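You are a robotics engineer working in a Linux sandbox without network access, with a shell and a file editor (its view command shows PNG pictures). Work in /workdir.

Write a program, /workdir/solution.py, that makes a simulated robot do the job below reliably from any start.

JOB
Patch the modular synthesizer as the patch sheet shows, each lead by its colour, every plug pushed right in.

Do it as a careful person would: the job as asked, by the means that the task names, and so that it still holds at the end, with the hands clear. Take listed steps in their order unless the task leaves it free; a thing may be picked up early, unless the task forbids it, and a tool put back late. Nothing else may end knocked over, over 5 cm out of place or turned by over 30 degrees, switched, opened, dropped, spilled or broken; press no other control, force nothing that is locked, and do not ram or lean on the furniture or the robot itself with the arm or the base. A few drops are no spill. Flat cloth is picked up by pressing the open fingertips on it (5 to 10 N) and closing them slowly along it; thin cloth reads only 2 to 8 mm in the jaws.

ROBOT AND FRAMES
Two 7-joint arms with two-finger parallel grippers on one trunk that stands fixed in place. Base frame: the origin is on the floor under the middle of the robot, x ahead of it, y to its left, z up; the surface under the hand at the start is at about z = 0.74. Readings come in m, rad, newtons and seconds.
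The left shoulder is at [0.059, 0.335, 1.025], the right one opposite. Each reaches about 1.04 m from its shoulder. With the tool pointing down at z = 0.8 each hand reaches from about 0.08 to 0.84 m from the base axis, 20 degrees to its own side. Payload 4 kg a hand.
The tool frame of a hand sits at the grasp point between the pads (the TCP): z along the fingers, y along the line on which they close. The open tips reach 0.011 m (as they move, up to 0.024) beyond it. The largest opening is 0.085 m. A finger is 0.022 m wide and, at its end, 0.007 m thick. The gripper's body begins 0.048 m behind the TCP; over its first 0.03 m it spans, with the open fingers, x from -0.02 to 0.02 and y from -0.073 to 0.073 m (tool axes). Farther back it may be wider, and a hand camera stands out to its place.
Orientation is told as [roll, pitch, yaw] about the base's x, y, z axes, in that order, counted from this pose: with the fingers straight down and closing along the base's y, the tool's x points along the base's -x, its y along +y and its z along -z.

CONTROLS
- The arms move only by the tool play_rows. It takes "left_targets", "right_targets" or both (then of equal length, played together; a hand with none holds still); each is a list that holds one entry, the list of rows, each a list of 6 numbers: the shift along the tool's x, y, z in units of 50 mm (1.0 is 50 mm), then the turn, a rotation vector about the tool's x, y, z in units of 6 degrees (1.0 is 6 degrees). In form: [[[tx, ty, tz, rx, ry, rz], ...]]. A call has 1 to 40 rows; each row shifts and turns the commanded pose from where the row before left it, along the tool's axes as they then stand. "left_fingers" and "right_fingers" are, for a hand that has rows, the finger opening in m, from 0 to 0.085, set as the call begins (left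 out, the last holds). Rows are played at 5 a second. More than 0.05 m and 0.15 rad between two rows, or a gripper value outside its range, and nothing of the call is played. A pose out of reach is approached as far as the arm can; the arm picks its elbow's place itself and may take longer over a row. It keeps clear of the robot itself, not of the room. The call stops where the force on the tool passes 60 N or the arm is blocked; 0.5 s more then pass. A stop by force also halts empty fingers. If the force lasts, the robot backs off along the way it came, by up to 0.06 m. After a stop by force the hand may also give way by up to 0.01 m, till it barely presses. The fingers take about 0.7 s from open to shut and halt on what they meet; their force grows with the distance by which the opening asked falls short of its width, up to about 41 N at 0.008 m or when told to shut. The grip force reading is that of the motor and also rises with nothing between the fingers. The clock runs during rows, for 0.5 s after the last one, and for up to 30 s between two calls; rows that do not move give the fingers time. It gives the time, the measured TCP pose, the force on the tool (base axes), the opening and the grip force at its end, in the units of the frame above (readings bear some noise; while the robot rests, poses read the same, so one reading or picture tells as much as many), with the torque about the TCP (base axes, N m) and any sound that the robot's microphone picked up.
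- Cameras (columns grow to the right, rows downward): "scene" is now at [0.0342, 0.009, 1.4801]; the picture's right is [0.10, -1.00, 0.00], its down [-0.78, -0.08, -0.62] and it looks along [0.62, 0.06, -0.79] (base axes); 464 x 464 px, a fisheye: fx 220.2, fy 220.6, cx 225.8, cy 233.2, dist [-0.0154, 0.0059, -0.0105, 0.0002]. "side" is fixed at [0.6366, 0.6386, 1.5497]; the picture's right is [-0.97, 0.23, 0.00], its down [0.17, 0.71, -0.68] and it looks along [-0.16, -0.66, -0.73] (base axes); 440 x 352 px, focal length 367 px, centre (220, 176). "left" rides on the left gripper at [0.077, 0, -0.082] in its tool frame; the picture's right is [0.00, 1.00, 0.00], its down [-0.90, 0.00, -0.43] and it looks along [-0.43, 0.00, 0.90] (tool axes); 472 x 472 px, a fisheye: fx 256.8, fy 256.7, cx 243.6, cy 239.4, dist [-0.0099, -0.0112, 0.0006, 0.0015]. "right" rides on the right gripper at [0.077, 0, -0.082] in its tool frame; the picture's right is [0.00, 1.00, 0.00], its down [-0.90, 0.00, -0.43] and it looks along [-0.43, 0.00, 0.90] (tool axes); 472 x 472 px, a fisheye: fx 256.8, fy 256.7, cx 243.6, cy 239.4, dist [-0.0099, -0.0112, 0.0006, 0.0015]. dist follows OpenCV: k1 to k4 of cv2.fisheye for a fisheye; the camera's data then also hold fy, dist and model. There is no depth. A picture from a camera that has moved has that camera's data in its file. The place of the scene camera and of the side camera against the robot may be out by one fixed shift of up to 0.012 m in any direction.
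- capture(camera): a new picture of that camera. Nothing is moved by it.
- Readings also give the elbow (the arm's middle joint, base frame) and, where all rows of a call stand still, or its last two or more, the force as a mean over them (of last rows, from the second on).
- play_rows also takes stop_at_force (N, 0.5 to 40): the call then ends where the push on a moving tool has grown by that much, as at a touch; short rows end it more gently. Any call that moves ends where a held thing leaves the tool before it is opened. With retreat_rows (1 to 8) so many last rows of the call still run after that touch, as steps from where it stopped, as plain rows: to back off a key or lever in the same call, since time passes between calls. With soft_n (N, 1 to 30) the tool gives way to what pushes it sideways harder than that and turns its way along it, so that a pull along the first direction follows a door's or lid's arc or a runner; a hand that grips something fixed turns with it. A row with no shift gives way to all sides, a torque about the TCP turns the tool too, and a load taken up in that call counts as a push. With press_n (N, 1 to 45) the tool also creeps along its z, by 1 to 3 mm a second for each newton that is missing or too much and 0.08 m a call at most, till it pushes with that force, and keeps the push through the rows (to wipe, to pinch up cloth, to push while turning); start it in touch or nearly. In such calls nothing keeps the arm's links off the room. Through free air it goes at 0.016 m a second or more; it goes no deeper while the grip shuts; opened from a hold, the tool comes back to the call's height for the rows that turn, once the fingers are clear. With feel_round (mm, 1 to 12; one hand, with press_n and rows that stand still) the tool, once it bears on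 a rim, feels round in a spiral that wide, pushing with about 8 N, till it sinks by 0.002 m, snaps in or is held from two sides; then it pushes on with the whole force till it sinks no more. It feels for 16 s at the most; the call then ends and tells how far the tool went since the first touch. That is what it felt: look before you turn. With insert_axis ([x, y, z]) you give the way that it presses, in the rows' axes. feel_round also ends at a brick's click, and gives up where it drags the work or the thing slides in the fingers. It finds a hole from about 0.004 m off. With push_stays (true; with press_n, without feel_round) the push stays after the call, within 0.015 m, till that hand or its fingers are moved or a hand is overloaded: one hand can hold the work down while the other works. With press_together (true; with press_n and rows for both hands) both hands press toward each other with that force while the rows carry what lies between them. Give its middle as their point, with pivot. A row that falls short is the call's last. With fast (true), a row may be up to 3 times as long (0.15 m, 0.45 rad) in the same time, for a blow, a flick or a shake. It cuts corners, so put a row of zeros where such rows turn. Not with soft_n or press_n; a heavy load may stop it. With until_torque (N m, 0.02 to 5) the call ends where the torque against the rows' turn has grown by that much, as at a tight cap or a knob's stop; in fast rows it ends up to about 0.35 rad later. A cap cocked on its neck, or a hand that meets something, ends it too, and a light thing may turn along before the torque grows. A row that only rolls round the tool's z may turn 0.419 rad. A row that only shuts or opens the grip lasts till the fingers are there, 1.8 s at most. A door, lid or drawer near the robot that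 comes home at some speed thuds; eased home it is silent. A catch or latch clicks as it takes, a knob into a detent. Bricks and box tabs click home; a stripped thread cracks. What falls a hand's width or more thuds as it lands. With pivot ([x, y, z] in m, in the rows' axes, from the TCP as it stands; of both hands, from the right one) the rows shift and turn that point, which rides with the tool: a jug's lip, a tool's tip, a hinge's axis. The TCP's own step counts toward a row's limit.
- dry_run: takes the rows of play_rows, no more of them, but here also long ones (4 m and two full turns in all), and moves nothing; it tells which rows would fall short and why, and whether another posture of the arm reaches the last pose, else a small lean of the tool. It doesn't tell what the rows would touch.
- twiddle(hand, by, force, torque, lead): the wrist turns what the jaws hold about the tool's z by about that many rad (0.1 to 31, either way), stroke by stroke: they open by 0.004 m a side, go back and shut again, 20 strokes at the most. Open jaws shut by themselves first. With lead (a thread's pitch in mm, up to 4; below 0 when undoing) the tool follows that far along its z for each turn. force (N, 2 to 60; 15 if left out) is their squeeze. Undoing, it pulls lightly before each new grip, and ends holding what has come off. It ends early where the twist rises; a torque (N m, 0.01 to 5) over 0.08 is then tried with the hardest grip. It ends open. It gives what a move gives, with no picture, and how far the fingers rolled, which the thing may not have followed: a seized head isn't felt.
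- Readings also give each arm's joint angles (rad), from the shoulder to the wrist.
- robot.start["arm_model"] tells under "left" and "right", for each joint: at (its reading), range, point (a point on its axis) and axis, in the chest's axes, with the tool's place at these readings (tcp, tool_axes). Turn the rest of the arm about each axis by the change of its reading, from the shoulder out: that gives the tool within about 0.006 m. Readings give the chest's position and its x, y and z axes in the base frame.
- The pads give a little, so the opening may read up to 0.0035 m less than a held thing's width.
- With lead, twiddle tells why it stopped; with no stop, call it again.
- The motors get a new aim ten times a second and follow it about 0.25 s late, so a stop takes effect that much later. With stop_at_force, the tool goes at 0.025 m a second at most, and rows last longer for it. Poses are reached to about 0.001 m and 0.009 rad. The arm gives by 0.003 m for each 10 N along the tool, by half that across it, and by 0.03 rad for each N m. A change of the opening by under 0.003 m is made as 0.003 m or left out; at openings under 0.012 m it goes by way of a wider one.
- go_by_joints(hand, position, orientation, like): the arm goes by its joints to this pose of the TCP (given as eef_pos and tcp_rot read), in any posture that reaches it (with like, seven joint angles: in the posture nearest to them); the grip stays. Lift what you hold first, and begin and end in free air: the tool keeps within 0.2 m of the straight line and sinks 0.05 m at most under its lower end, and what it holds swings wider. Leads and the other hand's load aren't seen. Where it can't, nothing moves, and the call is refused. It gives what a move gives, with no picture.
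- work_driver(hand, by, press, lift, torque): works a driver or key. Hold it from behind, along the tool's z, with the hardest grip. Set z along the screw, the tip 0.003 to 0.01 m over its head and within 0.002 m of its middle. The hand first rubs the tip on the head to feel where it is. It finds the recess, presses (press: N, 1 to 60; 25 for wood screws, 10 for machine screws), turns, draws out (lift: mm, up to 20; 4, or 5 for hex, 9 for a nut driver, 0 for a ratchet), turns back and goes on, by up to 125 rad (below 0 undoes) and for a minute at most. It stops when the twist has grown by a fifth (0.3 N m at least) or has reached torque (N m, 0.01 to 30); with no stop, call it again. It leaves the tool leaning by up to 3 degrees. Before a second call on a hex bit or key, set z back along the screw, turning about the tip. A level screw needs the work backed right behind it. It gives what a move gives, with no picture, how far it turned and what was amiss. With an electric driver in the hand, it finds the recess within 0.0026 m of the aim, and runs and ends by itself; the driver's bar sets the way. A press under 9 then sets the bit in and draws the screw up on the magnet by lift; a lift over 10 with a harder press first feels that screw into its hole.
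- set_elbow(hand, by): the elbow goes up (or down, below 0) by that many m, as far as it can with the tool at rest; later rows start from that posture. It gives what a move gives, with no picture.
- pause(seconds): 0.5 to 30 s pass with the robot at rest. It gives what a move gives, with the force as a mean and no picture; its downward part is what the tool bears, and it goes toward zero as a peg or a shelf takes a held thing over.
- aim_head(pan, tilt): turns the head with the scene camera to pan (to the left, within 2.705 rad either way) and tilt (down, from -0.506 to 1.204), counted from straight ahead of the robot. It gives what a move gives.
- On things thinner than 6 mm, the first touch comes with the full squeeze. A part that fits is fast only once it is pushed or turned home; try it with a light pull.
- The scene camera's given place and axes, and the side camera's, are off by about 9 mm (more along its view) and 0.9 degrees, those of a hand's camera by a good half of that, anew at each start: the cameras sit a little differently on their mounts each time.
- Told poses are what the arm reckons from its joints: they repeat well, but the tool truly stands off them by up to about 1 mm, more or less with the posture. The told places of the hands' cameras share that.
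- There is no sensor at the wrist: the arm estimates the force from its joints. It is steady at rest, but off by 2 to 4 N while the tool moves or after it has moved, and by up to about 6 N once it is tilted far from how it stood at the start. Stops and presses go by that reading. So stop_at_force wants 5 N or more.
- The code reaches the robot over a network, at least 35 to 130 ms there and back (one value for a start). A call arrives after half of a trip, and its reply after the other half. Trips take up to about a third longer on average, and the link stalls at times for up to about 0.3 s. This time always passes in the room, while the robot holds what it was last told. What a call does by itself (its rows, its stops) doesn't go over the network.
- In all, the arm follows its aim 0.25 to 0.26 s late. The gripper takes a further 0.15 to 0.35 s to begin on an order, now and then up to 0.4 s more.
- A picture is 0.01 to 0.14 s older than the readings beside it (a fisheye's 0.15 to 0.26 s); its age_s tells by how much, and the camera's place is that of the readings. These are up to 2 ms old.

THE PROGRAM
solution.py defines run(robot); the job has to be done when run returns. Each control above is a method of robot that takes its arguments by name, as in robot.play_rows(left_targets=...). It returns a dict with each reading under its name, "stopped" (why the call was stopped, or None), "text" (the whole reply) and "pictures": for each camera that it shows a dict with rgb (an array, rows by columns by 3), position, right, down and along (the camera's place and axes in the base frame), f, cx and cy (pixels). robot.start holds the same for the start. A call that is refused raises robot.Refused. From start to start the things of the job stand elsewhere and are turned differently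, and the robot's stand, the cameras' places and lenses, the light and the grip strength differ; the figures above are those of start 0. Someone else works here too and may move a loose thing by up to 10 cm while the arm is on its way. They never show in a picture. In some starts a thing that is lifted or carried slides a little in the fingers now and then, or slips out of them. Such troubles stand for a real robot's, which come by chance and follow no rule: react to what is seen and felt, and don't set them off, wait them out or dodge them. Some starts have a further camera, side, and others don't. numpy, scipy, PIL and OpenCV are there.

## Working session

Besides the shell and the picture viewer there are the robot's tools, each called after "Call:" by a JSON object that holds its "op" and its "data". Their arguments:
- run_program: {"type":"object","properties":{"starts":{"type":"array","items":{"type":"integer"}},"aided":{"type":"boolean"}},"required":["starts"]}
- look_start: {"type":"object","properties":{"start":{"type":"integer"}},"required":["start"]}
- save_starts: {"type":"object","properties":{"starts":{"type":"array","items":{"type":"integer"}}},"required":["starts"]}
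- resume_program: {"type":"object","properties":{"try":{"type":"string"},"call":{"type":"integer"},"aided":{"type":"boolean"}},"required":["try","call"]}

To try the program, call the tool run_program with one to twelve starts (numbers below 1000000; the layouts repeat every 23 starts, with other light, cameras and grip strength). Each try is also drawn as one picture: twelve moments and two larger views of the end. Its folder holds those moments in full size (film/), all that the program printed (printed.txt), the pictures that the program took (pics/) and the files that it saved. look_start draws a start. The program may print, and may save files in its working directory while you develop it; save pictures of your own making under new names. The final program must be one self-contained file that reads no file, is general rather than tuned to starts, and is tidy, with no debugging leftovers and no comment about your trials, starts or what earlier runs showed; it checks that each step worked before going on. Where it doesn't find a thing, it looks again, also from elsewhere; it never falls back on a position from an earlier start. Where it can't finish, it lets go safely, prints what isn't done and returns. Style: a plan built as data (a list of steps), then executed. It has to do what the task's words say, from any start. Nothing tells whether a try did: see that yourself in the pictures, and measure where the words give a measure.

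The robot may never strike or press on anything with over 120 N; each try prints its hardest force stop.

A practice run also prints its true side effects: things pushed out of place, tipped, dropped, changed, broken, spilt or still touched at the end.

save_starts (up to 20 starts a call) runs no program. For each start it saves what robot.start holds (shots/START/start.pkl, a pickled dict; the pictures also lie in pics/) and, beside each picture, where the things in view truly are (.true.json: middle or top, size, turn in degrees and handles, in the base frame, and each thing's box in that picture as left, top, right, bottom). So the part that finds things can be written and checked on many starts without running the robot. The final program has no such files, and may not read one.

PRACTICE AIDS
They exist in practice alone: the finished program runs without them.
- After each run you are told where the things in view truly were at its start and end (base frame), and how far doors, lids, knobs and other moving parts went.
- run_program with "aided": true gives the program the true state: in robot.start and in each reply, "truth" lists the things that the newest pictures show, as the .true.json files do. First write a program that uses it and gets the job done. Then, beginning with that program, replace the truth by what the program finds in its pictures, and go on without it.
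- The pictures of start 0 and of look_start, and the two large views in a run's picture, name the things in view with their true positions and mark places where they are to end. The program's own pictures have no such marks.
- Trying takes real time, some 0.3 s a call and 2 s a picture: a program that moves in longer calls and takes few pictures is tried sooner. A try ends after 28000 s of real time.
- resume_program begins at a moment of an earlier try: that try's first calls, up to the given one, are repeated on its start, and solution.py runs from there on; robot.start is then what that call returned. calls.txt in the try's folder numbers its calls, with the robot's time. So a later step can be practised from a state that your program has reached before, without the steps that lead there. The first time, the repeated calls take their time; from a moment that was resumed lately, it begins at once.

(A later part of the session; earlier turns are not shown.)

```bash
cd /workdir; cat src/e_hand.py
```

```text
# ---------------------------------------------------------------- the hand's shape and what it must not touch

def hand_boxes(opening):
    """Boxes round the gripper and the wrist in the tool frame, as spans along x, y and z."""
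    w, tip = opening / 2, FINGER_TIP - 0.0125 * (opening / 0.085) ** 2.5
    side = [((-0.011, 0.011), (w, w + 0.0075), (tip - 0.04, tip)),
            ((-0.011, 0.011), (w, w + 0.014), (tip - 0.04, tip - 0.005)),
            ((-0.02, 0.02), (w, w + 0.024), (tip - 0.05, tip - 0.036)),
            ((-0.02, 0.02), (0.0, 0.046 + 0.6 * w), (-0.05, tip - 0.048))]
    return np.array(side + [(x, (-y[1], -y[0]), z) for x, y, z in side] + [
        ((-0.022, 0.022), (-0.07, 0.07), (-0.1, -0.045)), ((-0.042, 0.042), (-0.042, 0.042), (-0.35, -0.08)),
        ((-0.06, 0.0), (-0.03, 0.03), (-0.127, -0.081)), ((0.04, 0.102), (-0.025, 0.025), (-0.122, -0.078)),
        ((0.0, 0.082), (-0.062, 0.062), (-0.192, -0.138))])


def fill_outline(mask, view, points, margin=2):
    hull = cv2.convexHull(np.round(view.project(points)).astype(np.int32))
    cv2.fillConvexPoly(mask, hull, 0)
    cv2.polylines(mask, [hull], True, 0, 2 * margin + 1)


def table_edges(tints, ys):
    """How far the table reaches to the right and to the left, from the tints of pixels at these values of y."""
    middle = tints[np.abs(ys) < PANEL_HALF + 0.1]
    wood = np.linalg.norm(tints - (np.median(middle, 0) if len(middle) else GROUND_TINTS[0]), axis=-1) < 0.16
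    strips = np.linspace(-0.6, 0.6, 121)
    (seen, _), (wooden, _) = np.histogram(ys, strips), np.histogram(ys[wood], strips)
    other = strips[:-1][(seen > 60) & (wooden < 0.25 * seen)]
    return other[other < -PANEL_HALF - 0.1].max(initial=-0.6) + 0.015, other[other > PANEL_HALF + 0.1].min(initial=0.6) - 0.005


def sight_of(view, tool, opening, jacks):
    """A hand camera's sight of the table.  The fingers, the case, the plugs in the jacks and the lens's rim tell nothing."""
    rows, cols = np.indices(view.rgb.shape[:2])
    pixels, maps = np.stack([cols, rows], -1), colour_maps(view.rgb)
    x, y, _ = np.moveaxis(view.at_height(pixels, PLUG_HALF), -1, 0)
    clear = (((x < 0) | (np.abs(y) > PANEL_HALF + 0.03)) & (x < 0.12) & (x > -0.42)
             & (np.linalg.norm((pixels - view.lens["c"]) / view.lens["f"], axis=-1) < 1.0)).astype(np.float32)
    for side in (-PANEL_HALF, PANEL_HALF):
        fill_outline(clear, view, corners((0, CASE_DEPTH), (0.8 * side, side), (0, PANEL_TOP)))
    for box in hand_boxes(opening)[:9]:
        fill_outline(clear, view, tool(corners(*box)))
    for jack in jacks:
        fill_outline(clear, view, seated_points([jack]))
    bare = (clear > 0) & (x > -0.25) & (np.max([maps[colour] for colour in TINTS], 0) < 0.3)
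    right, left = table_edges(chroma(view.rgb[bare]), y[bare])
    return Sight(view, maps, clear * (right < y) * (y < left))


def grid(*spans, step=0.01):
    return corners(*[np.linspace(low, high, 1 + int(np.ceil((high - low) / step))) for low, high in spans])


CASE_POINTS = np.vstack([
    grid((0, 0), (-PANEL_HALF, PANEL_HALF), (0, PANEL_TOP)),
    grid((-0.012, -0.012), (-0.22, 0.22), (0.018, 0.062)),                          # the knobs
    grid((0, CASE_DEPTH), (-PANEL_HALF, PANEL_HALF), (PANEL_TOP, PANEL_TOP)),
    *[grid((0, CASE_DEPTH), (side, side), (0, PANEL_TOP)) for side in (-PANEL_HALF, PANEL_HALF)],
    patch_of_points(SHEET_FOOT + 0.145 * SHEET_UP - [0.01, 0, 0], (0, 1, 0), SHEET_UP, 0.25, 0.15, 0.02).reshape(-1, 3)])


def seated_points(jacks):
    """Points on the skin of the plugs that sit in these jacks."""
    skin = corners((-0.002, -0.014, -0.026, -0.037), (-PLUG_HALF, PLUG_HALF), (-PLUG_HALF, PLUG_HALF))
    return np.vstack([np.zeros((0, 3))] + [jack_place(jack) + skin for jack in jacks])


def clearance(tool, opening, points):
    """The least distance between the hand and any of the points."""
    local = tool.inverse()(points)
    local = local[(np.abs(local[:, :2]).max(1) < 0.15) & (local[:, 2] < 0.07)][:, None]
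    boxes = hand_boxes(opening)
    gaps = np.maximum(np.maximum(boxes[..., 0] - local, local - boxes[..., 1]), 0)
    return np.linalg.norm(gaps, axis=-1).min(initial=0.04)


def lowest(tool, opening):
    """The height of the hand's lowest corner."""
    return tool.p[2] + (hand_boxes(opening) * tool.R[2][:, None]).min(-1).sum(-1).min()


# ---------------------------------------------------------------- driving an arm

class Trouble(Exception):
    """A step did not work out."""


class Missed(Trouble):
    """The jaws found no plug where one was expected."""


class Hand:
    """One arm with its camera.  Poses are in the bench frame as this arm reckons it."""

    def __init__(self, rig, name, bench):
        self.rig, self.name, self.bench = rig, name, bench
        self.side = 1 if name == "left" else -1
        self.mount = pose_from(np.zeros(6))

    def reading(self, what):
        return self.rig.last[f"{self.name}_{what}"]

    @property
    def opening(self):
        return self.reading("gripper_width")

    @property
    def empty(self):
        """Whether the jaws have shut on nothing."""
        return self.opening < SHUT + 0.0007

    @property
    def holds_plug(self):
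        """Whether the jaws are as wide as a plug, across its faces or its edges."""
        return 0.0105 < self.opening < 0.0176

    @property
    def pose(self):
        axes = Rotation.from_euler("xyz", self.reading("tcp_rot")).as_matrix() @ FINGERS_DOWN
        return self.bench.inverse() @ Pose(np.array(self.reading("eef_pos"), float), axes)

    @property
    def shoulder(self):
        return self.bench.inverse()(SHOULDER * [1, self.side, 1])

    def strain(self, pose):
        """How far the wrist would be too far from the shoulder (above 0) or too near it (below 0)."""
        x, y, rise = pose([0, 0, -WRIST]) - self.shoulder
        out = np.hypot(x, y)
        return out - np.clip(out, 0.25 + 0.17 * max(rise, 0), np.sqrt(max(REACH ** 2 - rise ** 2, 0)))

    def reaches(self, *poses):
        return not any(self.strain(pose) for pose in poses)

    def within_reach(self, pose):
        """The pose, shifted toward or away from the shoulder as far as need be."""
        return pose.shifted(-self.strain(pose) * unit((pose([0, 0, -WRIST]) - self.shoulder) * [1, 1, 0]))

    def stretched(self, pose):
        """A pose high over the table, leaned away from the shoulder as far as it takes to reach it."""
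        bend = pose(BEND)
        axis = np.cross(unit((bend - self.shoulder) * [1, 1, 0]), [0, 0, 1])
        for angle in np.arange(0, 41, 5) * ramp(pose.p[2], 0.2, 0.3):
            lean = Rotation.from_rotvec(angle * axis, degrees=True).as_matrix()
            leaned = Pose(bend + lean @ (pose.p - bend), lean @ pose.R)
            if self.strain(leaned) <= 0:
                break
        return leaned

    def go(self, *path, step=0.04, still=1, fingers=None, **options):
        """Move along straight lines through the poses, by step a row.  Gives the reply."""
        rows, at = [], self.pose
        for goal in path:
            spin = Rotation.from_matrix(at.R.T @ goal.R).as_rotvec()
            count = int(np.ceil(max(np.linalg.norm(goal.p - at.p) / step, np.linalg.norm(spin) / 0.13, 1)))
            for k in range(count):
                axes = at.R @ Rotation.from_rotvec(spin * k / count).as_matrix()
                rows.append([*(goal.p - at.p) @ axes / count / 0.05, *np.degrees(spin) / count / 6])
            at = goal
        rows = np.array(rows + [[0] * 6] * still, float).tolist()
        if fingers is not None:
            options[f"{self.name}_fingers"] = fingers
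        for first in range(0, len(rows), 40):
            reply = self.rig.call("play_rows", **{f"{self.name}_targets": [rows[first:first + 40]]}, **options)
            if reply["stopped"]:
                break
        return reply

    def travel(self, *path, **options):
        """Move through free air and make sure of arriving."""
        stopped = self.go(*path, **options)["stopped"]
        if not stopped and np.linalg.norm(self.pose.p - path[-1].p) > 0.005:
            stopped = self.go(path[-1], step=0.01)["stopped"]
        if stopped or np.linalg.norm(self.pose.p - path[-1].p) > 0.01:
            raise Trouble(f"the {self.name} hand did not get where it was sent: {stopped or 'out of reach'}")

    def settle(self, goal):
        """Take out what is left of the last move's error."""
        for _ in range(2):
            miss = goal.inverse() @ self.pose
            if np.linalg.norm(miss.p) < 0.0006 and Rotation.from_matrix(miss.R).magnitude() < 0.008:
                break
            self.go(goal)

    def grip(self, opening):
        self.go(fingers=opening, still=4)

    def capture(self):
        return View.of(self.rig.call("capture", camera=self.name)["pictures"][self.name])

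    def in_bench(self, view):
        return view.placed(self.bench.inverse() @ view.pose @ self.mount)

    def look(self, jacks=()):
        view = self.in_bench(self.capture())
        return sight_of(view, self.pose, self.opening, jacks)

    @property
    def cramped(self):
        """Whether the arm has drifted far from its resting posture."""
        angles = self.reading("joint angles")
        return abs(angles[2] - REST_JOINTS[2]) > 1.1 or abs(angles[4]) > 3.0

    def rest(self, by_joints=False):
        """Go aside, clear of the work.  By joints, the arm also takes the posture that lets it head to either side."""
        for swing in (25, 0, 50, -25):
            place = SHOULDER * [1, self.side, 1] + 0.47 * heading(swing * self.side) + [0, 0, 0.025]
            pose = self.bench.inverse() @ Pose(place, tool_axes(12, swing * self.side))
            if np.linalg.norm(CASE_POINTS - pose.p, axis=1).min() < 0.25:
                continue
            if not by_joints:
                return self.travel(pose, still=0)
            try:
                return self.rig.call("go_by_joints", hand=self.name, position=place.tolist(),
                                     orientation=np.radians([0, -12, swing * self.side]).tolist(),
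                                     like=(REST_JOINTS - np.radians(swing) * np.eye(7)[0]).tolist())
            except Trouble as trouble:
                print(trouble)
        raise Trouble(f"the {self.name} arm finds no way to its resting place")


class Rig:
    """The robot with its latest readings."""

    def __init__(self, robot):
        self.robot, self.last, self.sounds = robot, dict(robot.start), []

    def call(self, control, **arguments):
        try:
            reply = getattr(self.robot, control)(**arguments)
        except self.robot.Refused as refusal:
            raise Trouble(f"{control} was refused: {refusal}") from refusal
        self.last.update(reply)
        self.sounds.append(str(reply.get("heard")))
        return reply

    def heard(self, sound):
        return any(sound in heard for heard in self.sounds)

    def forget(self, sound):
        self.sounds = [heard.replace(sound, "") for heard in self.sounds]
```

```bash
cd /workdir; cat src/f_plan.py
```

```text
# ---------------------------------------------------------------- choosing grasps

def tool_at(x, y, z, tilt, yaw=0.0):
    return Pose(np.array([x, y, z], float), tool_axes(tilt, yaw))


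def grip_on_plug(lean):
    """The tool's pose in a plug's frame: leaning forward over it, the fingers just short of its front."""
    sin, cos = np.sin(np.radians(lean)), np.cos(np.radians(lean))
    return tool_at(BODY_HALF - 0.003 - FINGER_TIP * sin - 0.011 * cos, 0, FINGER_TIP * cos + 0.011 * sin - 0.005, lean)


def seat(jack):
    return plug_pose(jack_place(jack) - [BODY_HALF + JACK_NUT, 0, 0], 0.0)


def backed(tool, by):
    return tool.shifted(-by * tool.R[:, 2])


def raised(tool, height=HOVER_Z):
    """The tool drawn back along its fingers to the height where it is free to move."""
    return backed(tool, max(0.0, height - tool.p[2]) / max(-tool.R[2, 2], 0.5))


def room_for(tool, opening, obstacles):
    """The least distance between the hand and the obstacles on its way down to a pose."""
    return min(clearance(Pose(p, tool.R), opening, obstacles) for p in np.linspace(tool.p, raised(tool).p, 6))


@dataclass
class Grasp:
    hand: Hand
    tool: Pose
    held: Pose      # the plug in the tool frame
    opening: float
    cost: float


def best_grasp(hand, plug, jack, obstacles, fussy=0):
    """The best grasp of a plug that is free of the obstacles and can bring it to the jack, or None.

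    The jaws may close askew, turning the plug their way.  Where a cable lies beside the plug, they stay above it."""
    yaw, pitch, best = yaw_of(plug.pose.R[:, 0]), pitch_of(plug.pose), None
    floor, ideal = (0.0045, 16) if plug.crowded else (0.001, 22)
    options = sorted((abs(lean - ideal) / 10 + abs(roll) / 6 + abs(skew) / 15 + (yaw + skew) ** 2 * (1 + 2 * fussy) / 6000,
                      lean, roll, skew)
                     for lean, roll, skew in product((10, 16, 22, 28, 34, 42, 50), (0, 12, -12, 24, -24), (0, 20, -20, 40, -40))
                     if abs(yaw + skew) < 100)
    for cost, lean, roll, skew in options:
        if best and best.cost < cost:
            break
        frame = plug_pose(plug.pose.p, yaw + skew, pitch, roll)
        tool, opening = frame @ grip_on_plug(lean), GRASP_OPENING + 2 * BODY_HALF * np.sin(np.radians(abs(skew)))
        short = max(0.0, floor - lowest(tool, 0.015))
        tool = tool.shifted([0, 0, short])
        held = tool.inverse() @ frame
        held.p[1] = 0
        if short > 0.0045 or tool.R[2, 2] > -0.6 or not hand.reaches(tool, raised(tool), raised(seat(jack) @ held.inverse())):
            continue
        room = room_for(tool, opening, obstacles)
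        cost += 100 * max(0.0, 0.012 - room)
        if room > 0.004 and (best is None or cost < best.cost):
            best = Grasp(hand, tool, held, opening, cost)
    return best


def best_pinch(hand, stretches, loops, obstacles):
    """The best grasp of a lead on one of these stretches (quality, pose along it), or None."""
    grasps = []
    for (quality, pose), lean in product(stretches, (0, 25)):
        yaw = (yaw_of(pose.R[:, 0]) + 90) % 180 - 90
        tool = backed(tool_at(*pose.p[:2], 0.0, lean, yaw), FINGER_TIP)
        tool = tool.shifted([0, 0, -lowest(tool, 0.0)])
        if hand.reaches(tool, raised(tool)) and room_for(tool, GRASP_OPENING, obstacles) > 0.006:
            cost = 2 * cover(pose.p, loops) - 3 * quality + 2 * pose.p[0] + abs(yaw) / 300 + lean / 25
            grasps.append(Grasp(hand, tool, tool.inverse() @ plug_pose([*pose.p[:2], CABLE], yaw), GRASP_OPENING, cost))
    return min(grasps, key=lambda grasp: grasp.cost, default=None)


# ---------------------------------------------------------------- planning
#
# A patched lead stands out from the panel as a stiff loop, and a plug that is lifted from under
# a loop may hook it.  So the leads go in such an order that few lie under a loop at their turn,
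# and those that do are first towed out by their cables and laid on a free lane of the table.

@dataclass
class Step:
    action: str             # "begin" seats a lead's first plug, "finish" its second; "inspect" checks them all
    colour: str = None


@dataclass
class Way:
    """How a lead's first plug goes in, and where its second plug then lies."""
    cost: float
    plug: Plug
    jack: int
    landing: np.ndarray
    lift: bool              # whether the second plug is lifted and laid there, or just left to trail


@dataclass
class Lane:
    """Where a towed lead is laid out: the y of its plugs and of its middle."""
    cost: float
    y: float
    middle: float


def cover(place, spans):
    """How much the cables that hang between these pairs of y are in the way of a place on the table."""
    return sum(ramp(max(min(span) - place[1], place[1] - max(span)), 0.055, 0.015) for span in spans) * ramp(place[0], -0.26, -0.2)


def serves(hand, place, jack):
    """Whether a hand can take a plug from a place on the table to a jack."""
    return any(hand.reaches(plug_pose([*place[:2], PLUG_HALF], 0.0) @ grip, raised(seat(jack) @ grip))
               for grip in (grip_on_plug(22), grip_on_plug(42)))


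@cache
def dangles(hand, x, y):
    """Whether a hand can hold a lead so that its other plug hangs over a place on the table."""
    return abs(hand.strain(hand.stretched(plug_pose([x + HANG_X, y, HANG_Z], 0.0) @ grip_on_plug(22)))) < 0.02


class Planner:
    def __init__(self, patch, places, hands):
        self.patch, self.places, self.hands = patch, places, hands
        self.served = cache(lambda x, y, jack: any(serves(hand, (x, y), jack) for hand in hands))

    def spans(self, colours):
        return [[jack_y(jack) for jack in self.patch[colour]] for colour in colours]

    def clutter(self, colour, before):
        """Points of the table under the other loose leads, and one far from it."""
        return np.array([plug.pose([x, 0, 0])[:2] for other in set(self.patch) - {colour, *before}
                         for plug in self.places[other] for x in np.arange(0.02, -0.16, -0.02)] + [[1, 0]])

    def ways(self, colour, plugs, before):
        """The ways to begin a lead with one of its loose plugs, after the leads before; the best first."""
        loops, clutter, ways = self.spans(before), self.clutter(colour, before), []
        for plug, (jack, last) in product(plugs, permutations(self.patch[colour])):
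            y, options, lifting = jack_y(jack), [], 2.0 + bool(before)
            for trailing in (other.pose.p for other in plugs if other is not plug):
                off = trailing[1] - y
                twisted = (plug.pose.p[1] - trailing[1]) * off > 0
                cramped = ramp(trailing[0], -0.085, -0.045) * ramp(abs(trailing[1]), 0.30, 0.26)
                options.append(((trailing[0] + 0.01, y + np.clip(off, -0.21, 0.21)), False, 2 * twisted + 5 * plug.crossed
                                + 4 * cramped + 15 * max(0.0, abs(off) - 0.22) + 4 * ramp(abs(off), 0.11, 0.05)))
                lifting += 3 * cover(trailing, loops)
            for x, off in product((-0.1, -0.14), (0.08, -0.08, 0.11, -0.11, 0.14, -0.14)):
                nearest = np.linalg.norm(clutter - [x, y + off], axis=1).min()
                options.append(((x, y + off), True, lifting + 2 * ramp(nearest, 0.045, 0.015) + 9 * (y + off > 0.33)
                                + 0.3 * (abs(off) < 0.1) + 0.2 * (x < -0.12)
                                + 9 * (not any(dangles(hand, x, y + off) for hand in self.hands))))
            for landing, lift, cost in options:
                cost += (6 * cover(plug.pose.p, loops) + 8 * cover(landing, loops)
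                         + 0.4 * sum((end - y) * (end - landing[1]) < 0 for span in loops for end in span)
                         + 20 * (not self.served(*landing, last)) + 20 * (not self.served(*plug.pose.p[:2], jack)))
                ways.append(Way(float(cost), plug, jack, np.array([*landing, PLUG_HALF]), lift))
        return sorted(ways, key=lambda way: way.cost)

    def lane(self, colour, before, hands):
        """The best lane for a lead that one of the hands tows.  Its cost counts the towing and the way to begin from there."""
        loops, clutter, lanes = self.spans(before), self.clutter(colour, before), []
        for y, off in product(np.arange(-0.32, 0.29, 0.02), (-0.08, 0.08)):
            places = np.linspace([-0.09, y], [-0.2, y + off], 4)
            nearest = np.linalg.norm(clutter[:, None] - places, axis=-1).min()
            cost = (4 + 4 * ramp(nearest, 0.07, 0.02) + 9 * (not -0.33 < y + off < 0.29)
                    + 4 * (cover([-0.09, y - 0.03], loops) + cover([-0.09, y + 0.03], loops)) + cover(places[2], loops)
                    + 3 * abs(max(abs(y - jack_y(jack)) for jack in self.patch[colour]) - 0.13)
                    + 9 * (not any(dangles(hand, -0.15, y) for hand in hands)))
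            lanes.append(Lane(float(cost), y, y + off))
        lanes = sorted(lanes, key=lambda lane: lane.cost)[:4]
        for lane in lanes:
            plugs = [Plug(plug_pose([-0.1, lane.y + side, PLUG_HALF], 0.0), 0.0) for side in (-0.025, 0.025)]
            lane.cost += self.ways(colour, plugs, before)[0].cost
        return min(lanes, key=lambda lane: lane.cost)

    def plan(self, done, begun):
        """The steps left to do."""
        @cache
        def effort(colour, before):
            if colour in begun or not self.places[colour]:
                return 3 * len(before)
            cost = self.ways(colour, self.places[colour], before)[0].cost
            return cost if cost < 5 else min(cost, self.lane(colour, before, self.hands).cost)

        order = min(permutations(colour for colour in self.patch if colour not in done),
                    key=lambda order: sum(effort(colour, frozenset((*done, *order[:k]))) for k, colour in enumerate(order)))
        return [Step(action, colour) for colour in order for action in ("begin", "finish")] + [Step("inspect")]
```

```bash
cd /workdir; sed -n 1,260p src/g_job.py
```

```text
# ---------------------------------------------------------------- the job

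class Job:
    def __init__(self, robot):
        self.rig = Rig(robot)
        self.hands, self.active, self.planner = [], None, None
        self.patch = {}                 # colour: its two jacks
        self.places = {}                # colour: its loose plugs as last seen or expected
        self.seated = {}                # jack: colour
        self.shelf = None               # the tool's pose for putting the held plug down again
        self.tried = Counter()          # how often each way to begin a lead was taken

    def leads(self, seated_plugs):
        """The leads that have so many plugs in their jacks."""
        return [colour for colour, jacks in self.patch.items() if sum(jack in self.seated for jack in jacks) == seated_plugs]

    # ---- looking

    def find_bench(self):
        bench, score = find_panel(View.of(self.rig.last["pictures"]["scene"]))
        for pan in (0.0, 0.6, -0.6, 1.2, -1.2):
            if score > 0.7:
                return bench
            self.rig.call("aim_head", pan=pan, tilt=0.85)
            self.rig.call("pause", seconds=0.5)
            bench, score = find_panel(View.of(self.rig.call("capture", camera="scene")["pictures"]["scene"]))
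        raise Trouble("the synthesizer is not in sight")

    def survey(self):
        """Find the synthesizer, read the sheet and see where the leads lie."""
        bench = self.find_bench()
        hands = [Hand(self.rig, name, bench) for name in HANDS]
        for hand in hands:
            hand.rest(by_joints=True)
        for hand in sorted(hands, key=lambda hand: -np.linalg.norm(hand.shoulder)):
            if hand.strain(tool_at(-0.05, 0.1 * hand.side, HOVER_Z, 25)) <= 0:
                self.use(hand)
                if self.calibrate(hand, 0.06 * hand.side) or self.calibrate(hand, 0.1 * hand.side):
                    self.hands.append(hand)
        if not self.hands:
            raise Trouble("neither hand reaches the synthesizer and makes out its jacks")
        hand = self.use(self.hands[-1])
        for x, y, z in ((-0.03, 0.0, 0.30), (-0.05, 0.04, 0.32), (-0.02, -0.04, 0.28)):
            hand.travel(hand.within_reach(tool_at(x, y, z, 42)), still=2, fingers=0.085)
            self.patch = read_sheet(hand.look().view) or {}
            if self.patch:
                break
        else:
            raise Trouble("the patch sheet could not be read")
        self.places = {colour: [] for colour in self.patch}
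        for y in (0.0, 0.2, -0.2):
            if y == 0 or any(len(plugs) < 2 for plugs in self.places.values()):
                sight = self.look_down(hand, -0.12, y, 0.28)
                self.places = {colour: distinct(plugs + find_plugs([sight], colour), 0.025)[:2] if len(plugs) < 2 else plugs
                               for colour, plugs in self.places.items()}
        self.planner = Planner(self.patch, self.places, self.hands)

    def use(self, hand):
        """Make this the working hand, with the other out of its way."""
        if self.active not in (None, hand):
            self.active.rest()
        self.active = hand
        return hand

    def hand_for(self, pose):
        """Take the hand that best reaches a pose into use."""
        return self.use(min(self.hands, key=lambda hand: abs(hand.strain(pose)) + 0.05 * (hand is not self.active)))

    def calibrate(self, hand, middle):
        """Look at the jacks from several sides to learn where they are and how the camera sits."""
        views, pads, bench = [], None, hand.bench
        for x, y, z, tilt, yaw in ((-0.14, 0, 0.26, 20, 0), (-0.09, 0.07, 0.19, 25, -42), (-0.03, 0, 0.19, 8, 0),
                                   (-0.09, -0.07, 0.19, 25, 42), (-0.06, 0, 0.18, 36, 0)):
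            hand.travel(hand.within_reach(hand.bench.inverse() @ bench @ tool_at(x, middle + y, z, tilt, yaw)), still=3, fingers=0.0)
            views.append(hand.capture())
            if len(views) == 1:
                pads = views[0].placed((hand.bench @ hand.pose).inverse() @ views[0].pose)
                found, score = find_panel(views[0])
                bench = calibrate(views, pads, found, hand.mount)[0] if score > 0.6 else bench
        bench, mount, counts, miss = calibrate(views, pads, bench, hand.mount)
        if sum(count >= 3 for count in counts) < 4 or miss > 0.5:
            return False
        hand.bench, hand.mount = Pose(np.r_[bench.p[:2], TABLE_Z], bench.R), mount
        return True

    def look_down(self, hand, x, y, z=HOVER_Z):
        """A sight of the table round (x, y)."""
        hand.travel(hand.within_reach(tool_at(min(x, -0.045 if abs(y) < PANEL_HALF else 0.03), y, z, 14)), still=2, fingers=SHUT)
        return hand.look(self.seated)

    def search(self, colour):
        """Look over the table from several places for the loose plugs of a lead."""
        count = sum(jack not in self.seated for jack in self.patch[colour])
        plugs, middle = [], np.mean([jack_y(jack) for jack in self.patch[colour]])
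        for x, y in sorted(((-0.14, 0.0), (-0.1, 0.24), (-0.1, -0.24), (-0.24, 0.1), (-0.24, -0.1)),
                           key=lambda place: np.hypot(3 * (place[0] + 0.12), place[1] - middle)):
            sight = self.look_down(self.hand_for(tool_at(x, y, 0.25, 14)), x, y, 0.25)
            plugs = distinct(plugs + find_plugs([sight], colour), 0.025)
            if sum(plug.overlap > 0.78 for plug in plugs) >= count:
                break
        if not plugs:
            raise Trouble(f"no loose {colour} plug is in sight")
        return plugs[:count]

    def look_round(self, hand, near):
        """Three sights of a place on the table, from different sides."""
        side = 0.05 if hand.pose.p[1] > near[1] else -0.05
        x = min(near[0], -0.045 if abs(near[1]) < PANEL_HALF + 0.03 else 0.03)
        return [self.look_down(hand, x + back, near[1] + left) for back, left in ((0, side), (-0.06, 0), (0, -side))]

    def locate(self, hand, colour, near, count):
        """So many plugs of a lead near a place, measured from three sides."""
        for _ in range(3):
            sights = self.look_round(hand, near)
            plugs = sorted(find_plugs(sights, colour, near, 0.17),
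                           key=lambda plug: np.linalg.norm(plug.pose.p - near) - 0.6 * plug.overlap)[:count]
            if not plugs:
                raise Trouble(f"the {colour} lead is not where it was expected")
            if min(np.linalg.norm((plug.pose.p - near)[:2]) for plug in plugs) < 0.05:
                break
            near = plugs[0].pose.p
        return [settled(plug, sights, crosses(sights[1], colour, self.leads(0))) for plug in plugs]

    # ---- handling a plug

    @property
    def obstacles(self):
        return np.vstack([CASE_POINTS, seated_points(self.seated)])

    def open_over(self, grasp):
        """Come down with the fingers shut, to slip past cables, and open them just above the grasp."""
        hand = grasp.hand
        hand.travel(raised(grasp.tool), fingers=SHUT, still=0)
        hand.travel(backed(grasp.tool, 0.018), step=0.025)
        hand.grip(grasp.opening)

    def aim_again(self, colour, grasp):
        """Follow a plug that has shifted since it was measured, as when the hand has brushed its cable."""
        hand, due = grasp.hand, grasp.tool @ grasp.held
        plugs = [plug for plug in find_plugs([hand.look(self.seated)], colour, due.p, 0.04) if plug.overlap > 0.7]
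        if plugs:
            shift = min(((plug.pose.p - due.p) * [1, 1, 0] for plug in plugs), key=np.linalg.norm)
            ahead = heading(yaw_of(due.R[:, 0]))
            if due.p[2] > PLUG_HALF + 0.002 or abs(shift @ ahead) < 0.007:      # one sight places only a flat plug lengthwise
                shift -= ahead * (shift @ ahead)
            tool = grasp.tool.shifted(shift)
            if 0.002 < np.linalg.norm(shift) < 0.03 and clearance(tool, grasp.opening, self.obstacles) > 0.003:
                grasp.tool = tool
                hand.travel(backed(tool, 0.018), step=0.01)

    def close_on(self, colour, grasp):
        """Lower the open jaws round a plug and shut them."""
        hand = grasp.hand
        if hand.go(grasp.tool, step=0.005, stop_at_force=10)["stopped"]:
            raise Trouble(f"the fingers met something beside the {colour} plug")
        hand.grip(SHUT)
        if not hand.holds_plug:
            width = hand.opening
            hand.grip(grasp.opening)
            raise (Missed if width < 0.006 else Trouble)(f"the fingers closed to {1000 * width:.1f} mm, not on the {colour} plug")

    def pick(self, colour, grasp):
        """Take a plug off the table and raise it clear of the patched leads."""
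        hand = grasp.hand
        self.open_over(grasp)
        self.aim_again(colour, grasp)
        self.close_on(colour, grasp)
        self.shelf = grasp.tool
        grasp.held = grasp.held.shifted(grasp.held.R[:, 2] * max(0.0, hand.opening / 2 - PLUG_HALF - 0.0003))   # it lay on an edge
        hand.travel(raised(grasp.tool), step=0.02, still=0)

    def check_held(self, colour, grasp):
        hand = grasp.hand
        if not hand.holds_plug:
            raise Trouble(f"the {colour} plug has slipped out of the fingers")
        if share_of(hand.look().view, colour, (hand.pose @ grasp.held)(HELD_SPOTS)) < 0.5:
            raise Trouble(f"the fingers do not hold the {colour} plug as they should")

    def carry(self, grasp, *places, yaw=0.0, **options):
        """Move what is held through the places: level, as far as the arm reaches so, and heading along yaw."""
        hand = grasp.hand
        hand.travel(*[hand.within_reach(hand.stretched(plug_pose(place, yaw) @ grasp.held.inverse())) for place in places], **options)

    def hoist(self, grasp, x, yaw=0.0):
        """Lift a lead at x till it hangs free, stopping if it catches on another."""
        y = (grasp.hand.pose @ grasp.held).p[1]
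        self.carry(grasp, [x - 0.02, y, 0.2], [x, y, HANG_Z], [x, y, TOP_Z], yaw=yaw, step=0.005, still=0, stop_at_force=PULL_FORCE)

    def lay_down(self, grasp, way):
        """Lift the lead till its other plug hangs free, and lay that on the table with its pin to the panel."""
        x, y, _ = way.landing
        self.hoist(grasp, -0.16 if self.seated else min((grasp.hand.pose @ grasp.held).p[0], -0.06))
        self.carry(grasp, [x + HANG_X, y, TOP_Z], [x + HANG_X, y, HANG_Z], step=0.018, still=6)
        self.carry(grasp, [x + 0.02, y, HANG_Z - 0.08], [x - 0.05, y, 0.2],
                   [x - 0.09, (y + jack_y(way.jack)) / 2, CARRY_Z], step=0.02, still=0)

    def press(self, hand, path, force):
        """Push along the jacks' axis while following the path."""
        hand.go(*path, still=2, press_n=force, insert_axis=hand.pose.R[0].tolist())

    def tap(self, hand, aim, clear):
        """Draw back to x = clear and press the pin on the panel with a slight stir.  Gives the x that it gets to."""
        if hand.pose.p[0] > clear + 0.002:
            hand.go(Pose(np.r_[clear - GIVE * TAP_FORCE, hand.pose.p[1:]], aim.R), step=0.012, still=0)
        before = Pose(np.r_[clear, aim.p[1:]], aim.R)
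        hand.travel(before, step=0.015)
        hand.settle(before)
        hand.go(aim.shifted([0.004, 0, 0]), step=0.004, still=0, stop_at_force=7)
        stir = ((1, 0), (0, 1), (-1, 0), (0, -1), (1, 0), (0, 1), (-1, 0), (0, -1), (0, 0))
        self.press(hand, [hand.pose.shifted([0, 0.0012 * y, 0.0012 * z]) for y, z in stir], TAP_FORCE)
        return hand.pose.p[0]

    def find_hole(self, hand, home):
        """Try the pin at the jack and then round it, till it goes in.  Home is the tool's pose with the plug right in."""
        aims, depths = [home.shifted([0, left / 1000, up / 1000]) for left, up in TAPS], []
        on_panel = home.p[0] + BODY_HALF - PIN_TIP
        for aim in aims:
            depths.append(self.tap(hand, aim, min([on_panel - 0.006] + depths) - 0.005))
            if self.rig.heard("snap") or not hand.holds_plug:
                return hand.holds_plug
            if max(depths) > min(on_panel + 0.0045, min(depths) + 0.0035):
                if max(depths) > depths[-1]:
                    self.tap(hand, aims[np.argmax(depths)], min(depths) - 0.005)
                return True
        return False

    def push_home(self, hand, jack):
        """Push the plug in till it snaps, rocking it up and down where it binds."""
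        about, rocked = plug_pose(jack_place(jack), 0.0), 0
        for rock in (-5, 5, -10, 10, -15):
            if self.rig.heard("snap") or not hand.holds_plug:
                break
            self.press(hand, [about @ plug_pose(np.zeros(3), 0.0, angle) @ about.inverse() @ hand.pose
                              for angle in np.linspace(0, rock - rocked, 2 + abs(rock - rocked) // 2)[1:]], PUSH_FORCE)
            rocked = rock
        return self.rig.heard("snap")

    def withdraw(self, hand):
        """Rise well clear of the cables and shut the fingers, making sure that none is between them."""
        for height in (0.22, 0.27, 0.32):
            hand.go(raised(hand.pose, height), step=0.025, still=0)
            hand.grip(SHUT)
            if hand.empty:
                break
            hand.grip(hand.opening + 0.02)

    def leave(self, hand):
        """Open the jaws on a seated plug and rise.  The first move takes up what the arm gave under its push."""
        self.shelf = None
        hand.grip(hand.opening + 0.007)
        hand.go(hand.pose.shifted([-0.012, 0, 0.012]), step=0.02, still=0)
        self.withdraw(hand)

    def insert(self, colour, grasp, jack):
        """Bring the held plug to its jack, push it right in and leave it there."""
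        hand = grasp.hand
        self.carry(grasp, [-0.05, jack_y(jack), CARRY_Z], step=0.025, still=2)
        self.check_held(colour, grasp)
```

```bash
cd /workdir; sed -n 260,490p src/g_job.py; cat src/z_debug.py
```

```text
        self.check_held(colour, grasp)
        self.rig.forget("snap")
        home = seat(jack) @ plug_pose(np.zeros(3), 0.0, -0.7) @ grasp.held.inverse()
        if not (self.find_hole(hand, home) and self.push_home(hand, jack)):
            hand.go(hand.pose.shifted([-0.04, 0, 0]), step=0.008)
            raise Trouble(f"the {colour} plug does not go into its jack")
        self.seated[jack] = colour
        self.leave(hand)

    def unseat(self, jack):
        """Note that a jack is empty again."""
        if jack in self.seated:
            self.places[self.seated.pop(jack)] = []

    def grip_seated(self, jack):
        """Grip the plug in a jack.  Gives the grasp."""
        tool = seat(jack) @ grip_on_plug(22)
        grasp = Grasp(self.hand_for(raised(tool)), tool, grip_on_plug(22).inverse(), GRASP_OPENING, 0.0)
        self.open_over(grasp)
        try:
            self.close_on(self.seated[jack], grasp)
        except Missed:
            self.unseat(jack)
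            raise
        return grasp

    def let_go(self):
        """Put down what the working hand holds, and rise."""
        hand = self.active
        if self.shelf is not None and not hand.empty:
            if np.linalg.norm(hand.pose.p - self.shelf.p) > 0.02:
                hand.go(raised(hand.pose), raised(self.shelf), backed(self.shelf, 0.025), step=0.025)
                hand.go(backed(self.shelf, 0.001), step=0.005, stop_at_force=8)
            hand.grip(max(GRASP_OPENING, hand.opening + 0.008))
        self.shelf = None
        self.withdraw(hand)

    # ---- patching a lead

    def ways(self, step, plugs):
        """The ways to begin a lead, with those already tried counted as worse."""
        ways = self.planner.ways(step.colour, plugs, self.leads(2))
        for way in ways:
            way.cost += 1.5 * self.tried[step.colour, way.jack, round(way.landing[1], 2) if way.lift else None]
        return sorted(ways, key=lambda way: way.cost)

    def best_of(self, hands, choices, failures):
        """The best hand and choice (cost, plug, jack) among these.  Gives the hand, the choice's number and the grasp or None."""
        @cache
        def grasp(hand, k):
            _, plug, jack = choices[k]
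            others = [other.pose([[-BODY_HALF, 0, 0], [BODY_HALF, 0, 0]]) for _, other, _ in choices if other is not plug]
            return best_grasp(hand, plug, jack, np.vstack([self.obstacles, *others]), failures)

        def cost(hand, k):
            effort, plug, jack = choices[k]
            return effort + (hand is not self.active) + (
                grasp(hand, k).cost if grasp(hand, k) else 15 + 15 * (not serves(hand, plug.pose.p, jack)))

        hand, k = min(product(hands, range(len(choices))), key=lambda pair: cost(*pair))
        return hand, k, grasp(hand, k)

    def seat_first(self, step, grasp, way):
        hand, toward = grasp.hand, np.sign(jack_y(way.jack) - way.landing[1])
        self.tried[step.colour, way.jack, round(way.landing[1], 2) if way.lift else None] += 1
        beside = [min(way.landing[0], -0.09), way.landing[1] + 0.07 * toward, PLUG_HALF]
        self.shelf = hand.within_reach(plug_pose(beside, 0.0) @ grasp.held.inverse())
        if way.lift:
            self.lay_down(grasp, way)
        self.insert(step.colour, grasp, way.jack)
        self.places[step.colour] = [Plug(plug_pose(way.landing, 0.0), 0.0)]

    def begin(self, step, plugs, failures):
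        """Seat the first plug of a loose lead.  Where the lead lies badly, it is towed to a better place instead."""
        def choose(hands):
            ways = self.ways(step, plugs)
            ways = [next(way for way in ways if way.plug is plug and way.jack == jack)
                    for plug, jack in product(plugs, self.patch[step.colour])]
            hand, k, grasp = self.best_of(hands, [(way.cost + 5 * (0.8 - way.plug.overlap), way.plug, way.jack) for way in ways], failures)
            return hand, ways[k], grasp

        hand, way, _ = choose(self.hands)
        near = np.mean([plug.pose.p for plug in plugs if np.linalg.norm(plug.pose.p - way.plug.pose.p) < 0.08], 0)
        plugs = self.locate(self.use(hand), step.colour, near, 2)
        _, way, grasp = choose([hand])
        if grasp is None or way.cost > self.planner.lane(step.colour, self.leads(2), self.hands).cost + 4 * self.tried[step.colour]:
            return self.tow(step, plugs)
        self.pick(step.colour, grasp)
        self.seat_first(step, grasp, way)

    def finish(self, step, plugs, failures):
        """Seat the second plug of a lead.  Where it lies badly, the lead is laid down anew first."""
        jack, = (jack for jack in self.patch[step.colour] if jack not in self.seated)
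        hand = self.use(self.best_of(self.hands, [(0.0, plugs[0], jack)], failures)[0])
        plug, = self.locate(hand, step.colour, plugs[0].pose.p, 1)
        other, _, grasp = self.best_of(self.hands, [(0.0, plug, jack)], failures)
        if grasp is None or cover(plug.pose.p, self.planner.spans(self.leads(2))) > 0.7 + self.tried[step.colour] / 2:
            return self.lay_anew(step)
        own = best_grasp(hand, plug, jack, self.obstacles, failures)
        if own is None or own.cost > grasp.cost + 2:
            plug, = self.locate(self.use(other), step.colour, plug.pose.p, 1)
            own = best_grasp(other, plug, jack, self.obstacles, failures)
        if own is None:
            raise Trouble(f"the {step.colour} plug lies where it cannot be gripped")
        self.pick(step.colour, own)
        self.insert(step.colour, own, jack)

    def find_pinch(self, colour, ys):
        """Look round these values of y in turn for a grasp of a lead: on a clear stretch of its cable, or else on a plug."""
        for y in ys:
            hand = self.hand_for(tool_at(-0.16, y, HOVER_Z, 14))
            sights = self.look_round(hand, (-0.16, y))
            stretches = clear_stretches(sights, colour, y) + [
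                (0.5 * plug.overlap, plug.pose) for plug in find_plugs(sights, colour, (-0.16, y), 0.2) if plug.pose.p[2] < 0.035]
            fresh = [(quality - 0.3 * self.tried[colour, *np.round(pose.p[:2] / 0.03)], pose) for quality, pose in stretches]
            grasp = best_pinch(hand, fresh, self.planner.spans(self.leads(2)), self.obstacles)
            if grasp:
                self.tried[colour, *np.round((grasp.tool @ grasp.held).p[:2] / 0.03)] += 1
                return grasp
        raise Trouble(f"the {colour} lead lies where neither a plug nor its cable can be gripped")

    def tow(self, step, plugs):
        """Pinch a loose lead, draw it out from under the others and lay it where the table is free."""
        self.tried[step.colour] += 1
        grasp = self.find_pinch(step.colour, [plug.pose.p[1] for plug in plugs[:1]] + [0.0, 0.22, -0.24])
        hand = grasp.hand
        self.open_over(grasp)
        hand.go(grasp.tool, step=0.004, stop_at_force=7)
        hand.grip(SHUT)
        self.shelf = hand.pose
        if hand.empty:
            raise Trouble(f"the fingers missed the {step.colour} lead")
        lane = self.planner.lane(step.colour, self.leads(2), [hand])
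        yaw = 45 * np.sign(lane.middle - lane.y)
        hand.travel(backed(grasp.tool, 0.06), step=0.02, still=0)
        self.hoist(grasp, -0.24, yaw)
        self.carry(grasp, [-0.08, lane.y, TOP_Z], [-0.08, lane.y, HANG_Z - 0.05], yaw=yaw, step=0.018, still=6)
        self.carry(grasp, [-0.23, lane.middle, 0.02], yaw=yaw, step=0.02)
        self.shelf = hand.pose
        self.let_go()

    def lay_anew(self, step):
        """Draw the first plug out again, to lay the second down where it can be gripped."""
        self.tried[step.colour] += 1
        jack, = (jack for jack in self.patch[step.colour] if jack in self.seated)
        grasp = self.grip_seated(jack)
        hand, place = grasp.hand, [-0.1, jack_y(jack), PLUG_HALF]
        hand.go(grasp.tool.shifted([-0.035, 0, 0]), step=0.006)
        del self.seated[jack]
        self.rig.forget("pop")
        ways = self.ways(step, [Plug(plug_pose(place, 0.0), 0.0)])
        self.seat_first(step, grasp, min(ways, key=lambda way: way.cost + 20 * (not serves(hand, place, way.jack))))

    def patch_lead(self, step):
        """Seat a lead's first plug, or both, in several attempts.  If a plug is heard to pop out, that is seen to first."""
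        failures = 0
        for _ in range(ATTEMPTS):
            loose = step.colour in self.leads(0)
            if step.colour in self.leads(2) or (step.action == "begin" and not loose) or self.rig.heard("pop"):
                break
            plugs, self.places[step.colour] = self.places[step.colour], []
            try:
                if self.active.cramped:
                    self.active.rest(by_joints=True)
                if failures < PATIENCE:
                    (self.begin if loose else self.finish)(step, plugs or self.search(step.colour), failures)
                    continue
                failures = 0
                if loose:
                    self.tow(step, plugs)
                else:
                    self.lay_anew(step)
            except Trouble as trouble:
                print(trouble)
                failures += 1
                self.let_go()

    def inspect(self, _):
        """Look at the patched jacks.  A plug that is not seen there, or may have been pulled, is felt for and pushed."""
        doubtful = dict(self.seated)
        for x, y in ((0.02, 0.12), (0.02, 0.0), (0.02, -0.12), (-0.02, -0.2), (-0.02, 0.06), (-0.02, 0.2)):
            if any(abs(jack_y(jack) - y) < 0.12 for jack in doubtful):
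                pose = tool_at(x, y, 0.235, 28)
                hand = self.hand_for(pose)
                hand.travel(hand.within_reach(pose), still=2, fingers=SHUT)
                view = hand.look().view
                empty = spot_jacks(view, 0.003, 0.8)
                doubtful = {jack: colour for jack, colour in doubtful.items() if abs(jack_y(jack) - y) > 0.12
                            or jack in empty or share_of(view, colour, seat(jack)(SEATED_SPOTS)) < 0.8}
        suspects = sorted(self.seated if self.rig.heard("pop") else doubtful)
        self.rig.forget("pop")
        for jack in suspects:
            try:
                hand = self.grip_seated(jack).hand
                self.press(hand, [hand.pose] * 4, PUSH_FORCE)
                self.leave(hand)
            except Trouble as trouble:
                print(trouble)
                if jack in doubtful:
                    self.unseat(jack)
                self.let_go()

    def stand_clear(self):
        if self.active is not None:
            self.let_go()
            self.active.rest()


def run(robot):
    job = Job(robot)
    actions = {"begin": job.patch_lead, "finish": job.patch_lead, "inspect": job.inspect}
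    try:
        job.survey()
        for _ in range(ROUNDS):
            plan = job.planner.plan(job.leads(2), job.leads(1))
            for step in plan:
                actions[step.action](step)
            if len(job.leads(2)) == len(job.patch):
                break
    except Trouble as trouble:
        print(f"giving up: {trouble}")
    try:
        job.stand_clear()
    except Trouble as trouble:
        print(trouble)
    left = [colour for colour in COLOURS if colour not in job.leads(2)]
    print(f"not patched: {', '.join(left)}" if left else "all leads are patched")

# ================= debugging layer (not part of the final program)
import pickle as _pk, time as _tm
np.set_printoptions(suppress=True,linewidth=220,precision=4)
class _D: job=None; ncap=0; log=[]; truth=None; t0=_tm.time(); ncall=0; held=None; colour=''; keepyaw=False
def _fmt(P): return f"({1000*P.p[0]:.1f},{1000*P.p[1]:.1f},{1000*P.p[2]:.1f}) yaw {yaw_of(P.R[:,0]):.1f} pitch {pitch_of(P):.1f}"
import builtins as _bi
def _say(*a):
    with open('log.txt','a') as f: _bi.print(f"[{_D.job.rig.last['time_s']:.0f}s c{_D.ncall}]",*a,file=f)
def print(*a): _say('>>',*a)
def _wrap(owner,name,after):
    f=owner[name] if isinstance(owner,dict) else getattr(owner,name)
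    def g(*a,**k):
        r=f(*a,**k); after(r,*a,**k); return r
    owner.__setitem__(name,g) if isinstance(owner,dict) else setattr(owner,name,g)
def _true(colour,zmin=-9):
    t=_D.truth
    if not t: return ''
    if isinstance(t,dict): t=t.get('things') or sum([v for v in t.values() if isinstance(v,list)],[])
    h=_D.job.active; out=[]
    for x in t:
        if x['name']==colour+' patch plug':
            a=(x['yaw']+270)%360-180-yaw_of(h.bench.R[:,0]); p=h.bench.inverse()(x['centre']); a=0 if p[2]>0.09 and abs(a)>10 and not _D.keepyaw else a; p=p-0.0025*heading(a)
            if 1000*p[2]>zmin: out.append(f"({1000*p[0]:.1f},{1000*p[1]:.1f},{1000*p[2]:.1f}) yaw {a:.0f} tilt {90-x.get('tilt',0)}")
    return '   TRUE '+' | '.join(out)
def _called(r,rig,control,**k):
    _D.ncall+=1
    if r.get('time_s',0)>1500: _dump(); raise RuntimeError('cut off by the debug layer')
    if r.get('truth') is not None: _D.truth=r['truth']
    if control=='capture': _D.ncap+=1
    odd={k:v for k,v in r.items() if k=='heard' or 'reach' in k}
    h=_D.job.active
    if (r.get('stopped') and k.get('stop_at_force')!=7) or odd or 'press_n' in k: _say('   ',control[:4],'press' if 'press_n' in k else '',(r.get('stopped') or '').replace('the force on the tool changed by as much as was asked','F').split(';')[0][11:110],odd or '',_fmt(h.pose@_D.held) if h and _D.held else '',h and np.round(h.reading('wrist_force')).astype(int),_true(_D.colour,80))
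_wrap(Rig,'call',_called)
def _dump(): _pk.dump(_D.log,open('log.pkl','wb'))
def _raw(P): return (P.p,P.R)
def _looked(s,h,*a):
    s.n=_D.ncall; _D.log.append(dict(kind='sight',n=s.n,hand=h.name,cam=_raw(s.view.pose),tool=_raw(h.pose),opening=h.opening,bench=_raw(h.bench),truth=_D.truth,seated=dict(_D.job.seated))); _dump()
_wrap(Hand,'look',_looked)
_G=globals()
def _found(r,sights,colour,*a):
    _D.log.append(dict(kind='find',ns=[s.n for s in sights],colour=colour,args=a))
    _say('find',colour,[s.n for s in sights],' | '.join(f'{_fmt(p.pose)} ov {p.overlap:.2f}' for p in r[:3]),_true(colour))
_wrap(_G,'find_plugs',_found)
def _shared(r,view,colour,rows):
    _D.log.append(dict(kind='share',n=_D.ncall,colour=colour,rows=rows,r=r))
    if len(rows)==8 or r<0.8: _say('share',colour,round(r,2),_true(colour) if len(rows)==8 else '')
_wrap(_G,'share_of',_shared)
_wrap(_G,'settled',lambda r,*a:_say('  settled',_fmt(r.pose),'crowded' if r.crowded else '','crossed' if r.crossed else ''))
_wrap(_G,'calibrate',lambda r,*a:_say('calib',r[0].p,round(yaw_of(r[0].R[:,0]),2),1000*r[1].p,Rotation.from_matrix(r[1].R).as_rotvec(True),r[2],round(r[3],3),'real',round(_tm.time()-_D.t0)))
_wrap(Planner,'plan',lambda r,p,d,b:_say('plan',' '.join(str(s.colour) for s in r[::2])))
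_pick=Job.close_on
def _p(j,colour,g):
    _D.held=g.held; _D.colour=colour
    _say('pick',g.hand.name,colour,'lean',round(np.degrees(np.arccos(-g.held.R[2,2])),1),'cost',round(g.cost,1),'q',np.round(g.hand.reading('joint angles'),1)); _pick(j,colour,g)
    _say('  gripped',g.hand.opening,'tool err',(1000*(g.hand.pose.p-g.tool.p)).round(1))
Job.close_on=_p
_aa=Job.aim_again
def _a(j,colour,g):
    t=g.tool; _aa(j,colour,g); _say('  aim due',_fmt(t@g.held),'shift',(1000*(g.tool.p-t.p)).round(1))
Job.aim_again=_a
_lo=Job.tow
def _o(j,st,pl): _say('>> tow',st.colour); _D.colour=st.colour; _lo(j,st,pl)
Job.tow=_o
_wrap(_G,'best_pinch',lambda r,*a:_say('pinch',r and _fmt(r.tool@r.held),r and round(r.cost,2),len(a[1])))
_wrap(Planner,'lane',lambda r,p,c,b,h:isinstance(b,list) and _say('lane',c,round(r.y,2),round(r.middle,2),'cost',round(r.cost,1),'opening',_D.job.active.opening))
_wrap(Job,'hoist',lambda r,j,g,*a:_say('  hoisted',_fmt(g.hand.pose@g.held),'q',np.round(g.hand.reading('joint angles'),1),g.hand.opening))
_bl=Job.seat_first
def _b(j,st,g,w):
    colour=st.colour
    _say('way',colour,'jack',w.jack,'y',round(jack_y(w.jack),3),'lift' if w.lift else 'direct',w.landing[:2],'cost',round(w.cost,1)); _bl(j,st,g,w)
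Job.seat_first=_b
_la=Job.lay_anew
def _l(j,st): _say('>> lay anew',st.colour); _la(j,st)
Job.lay_anew=_l
_ch=Job.check_held
def _c(j,colour,g): _D.held=g.held; _ch(j,colour,g)
Job.check_held=_c
_init=Job.__init__
def _i(j,robot): _init(j,robot); _D.job=j
Job.__init__=_i
_run=run
def run(robot):
    _run(robot); _dump(); _bi.print('seated',len(_D.job.seated),'real',round(_tm.time()-_D.t0))
```

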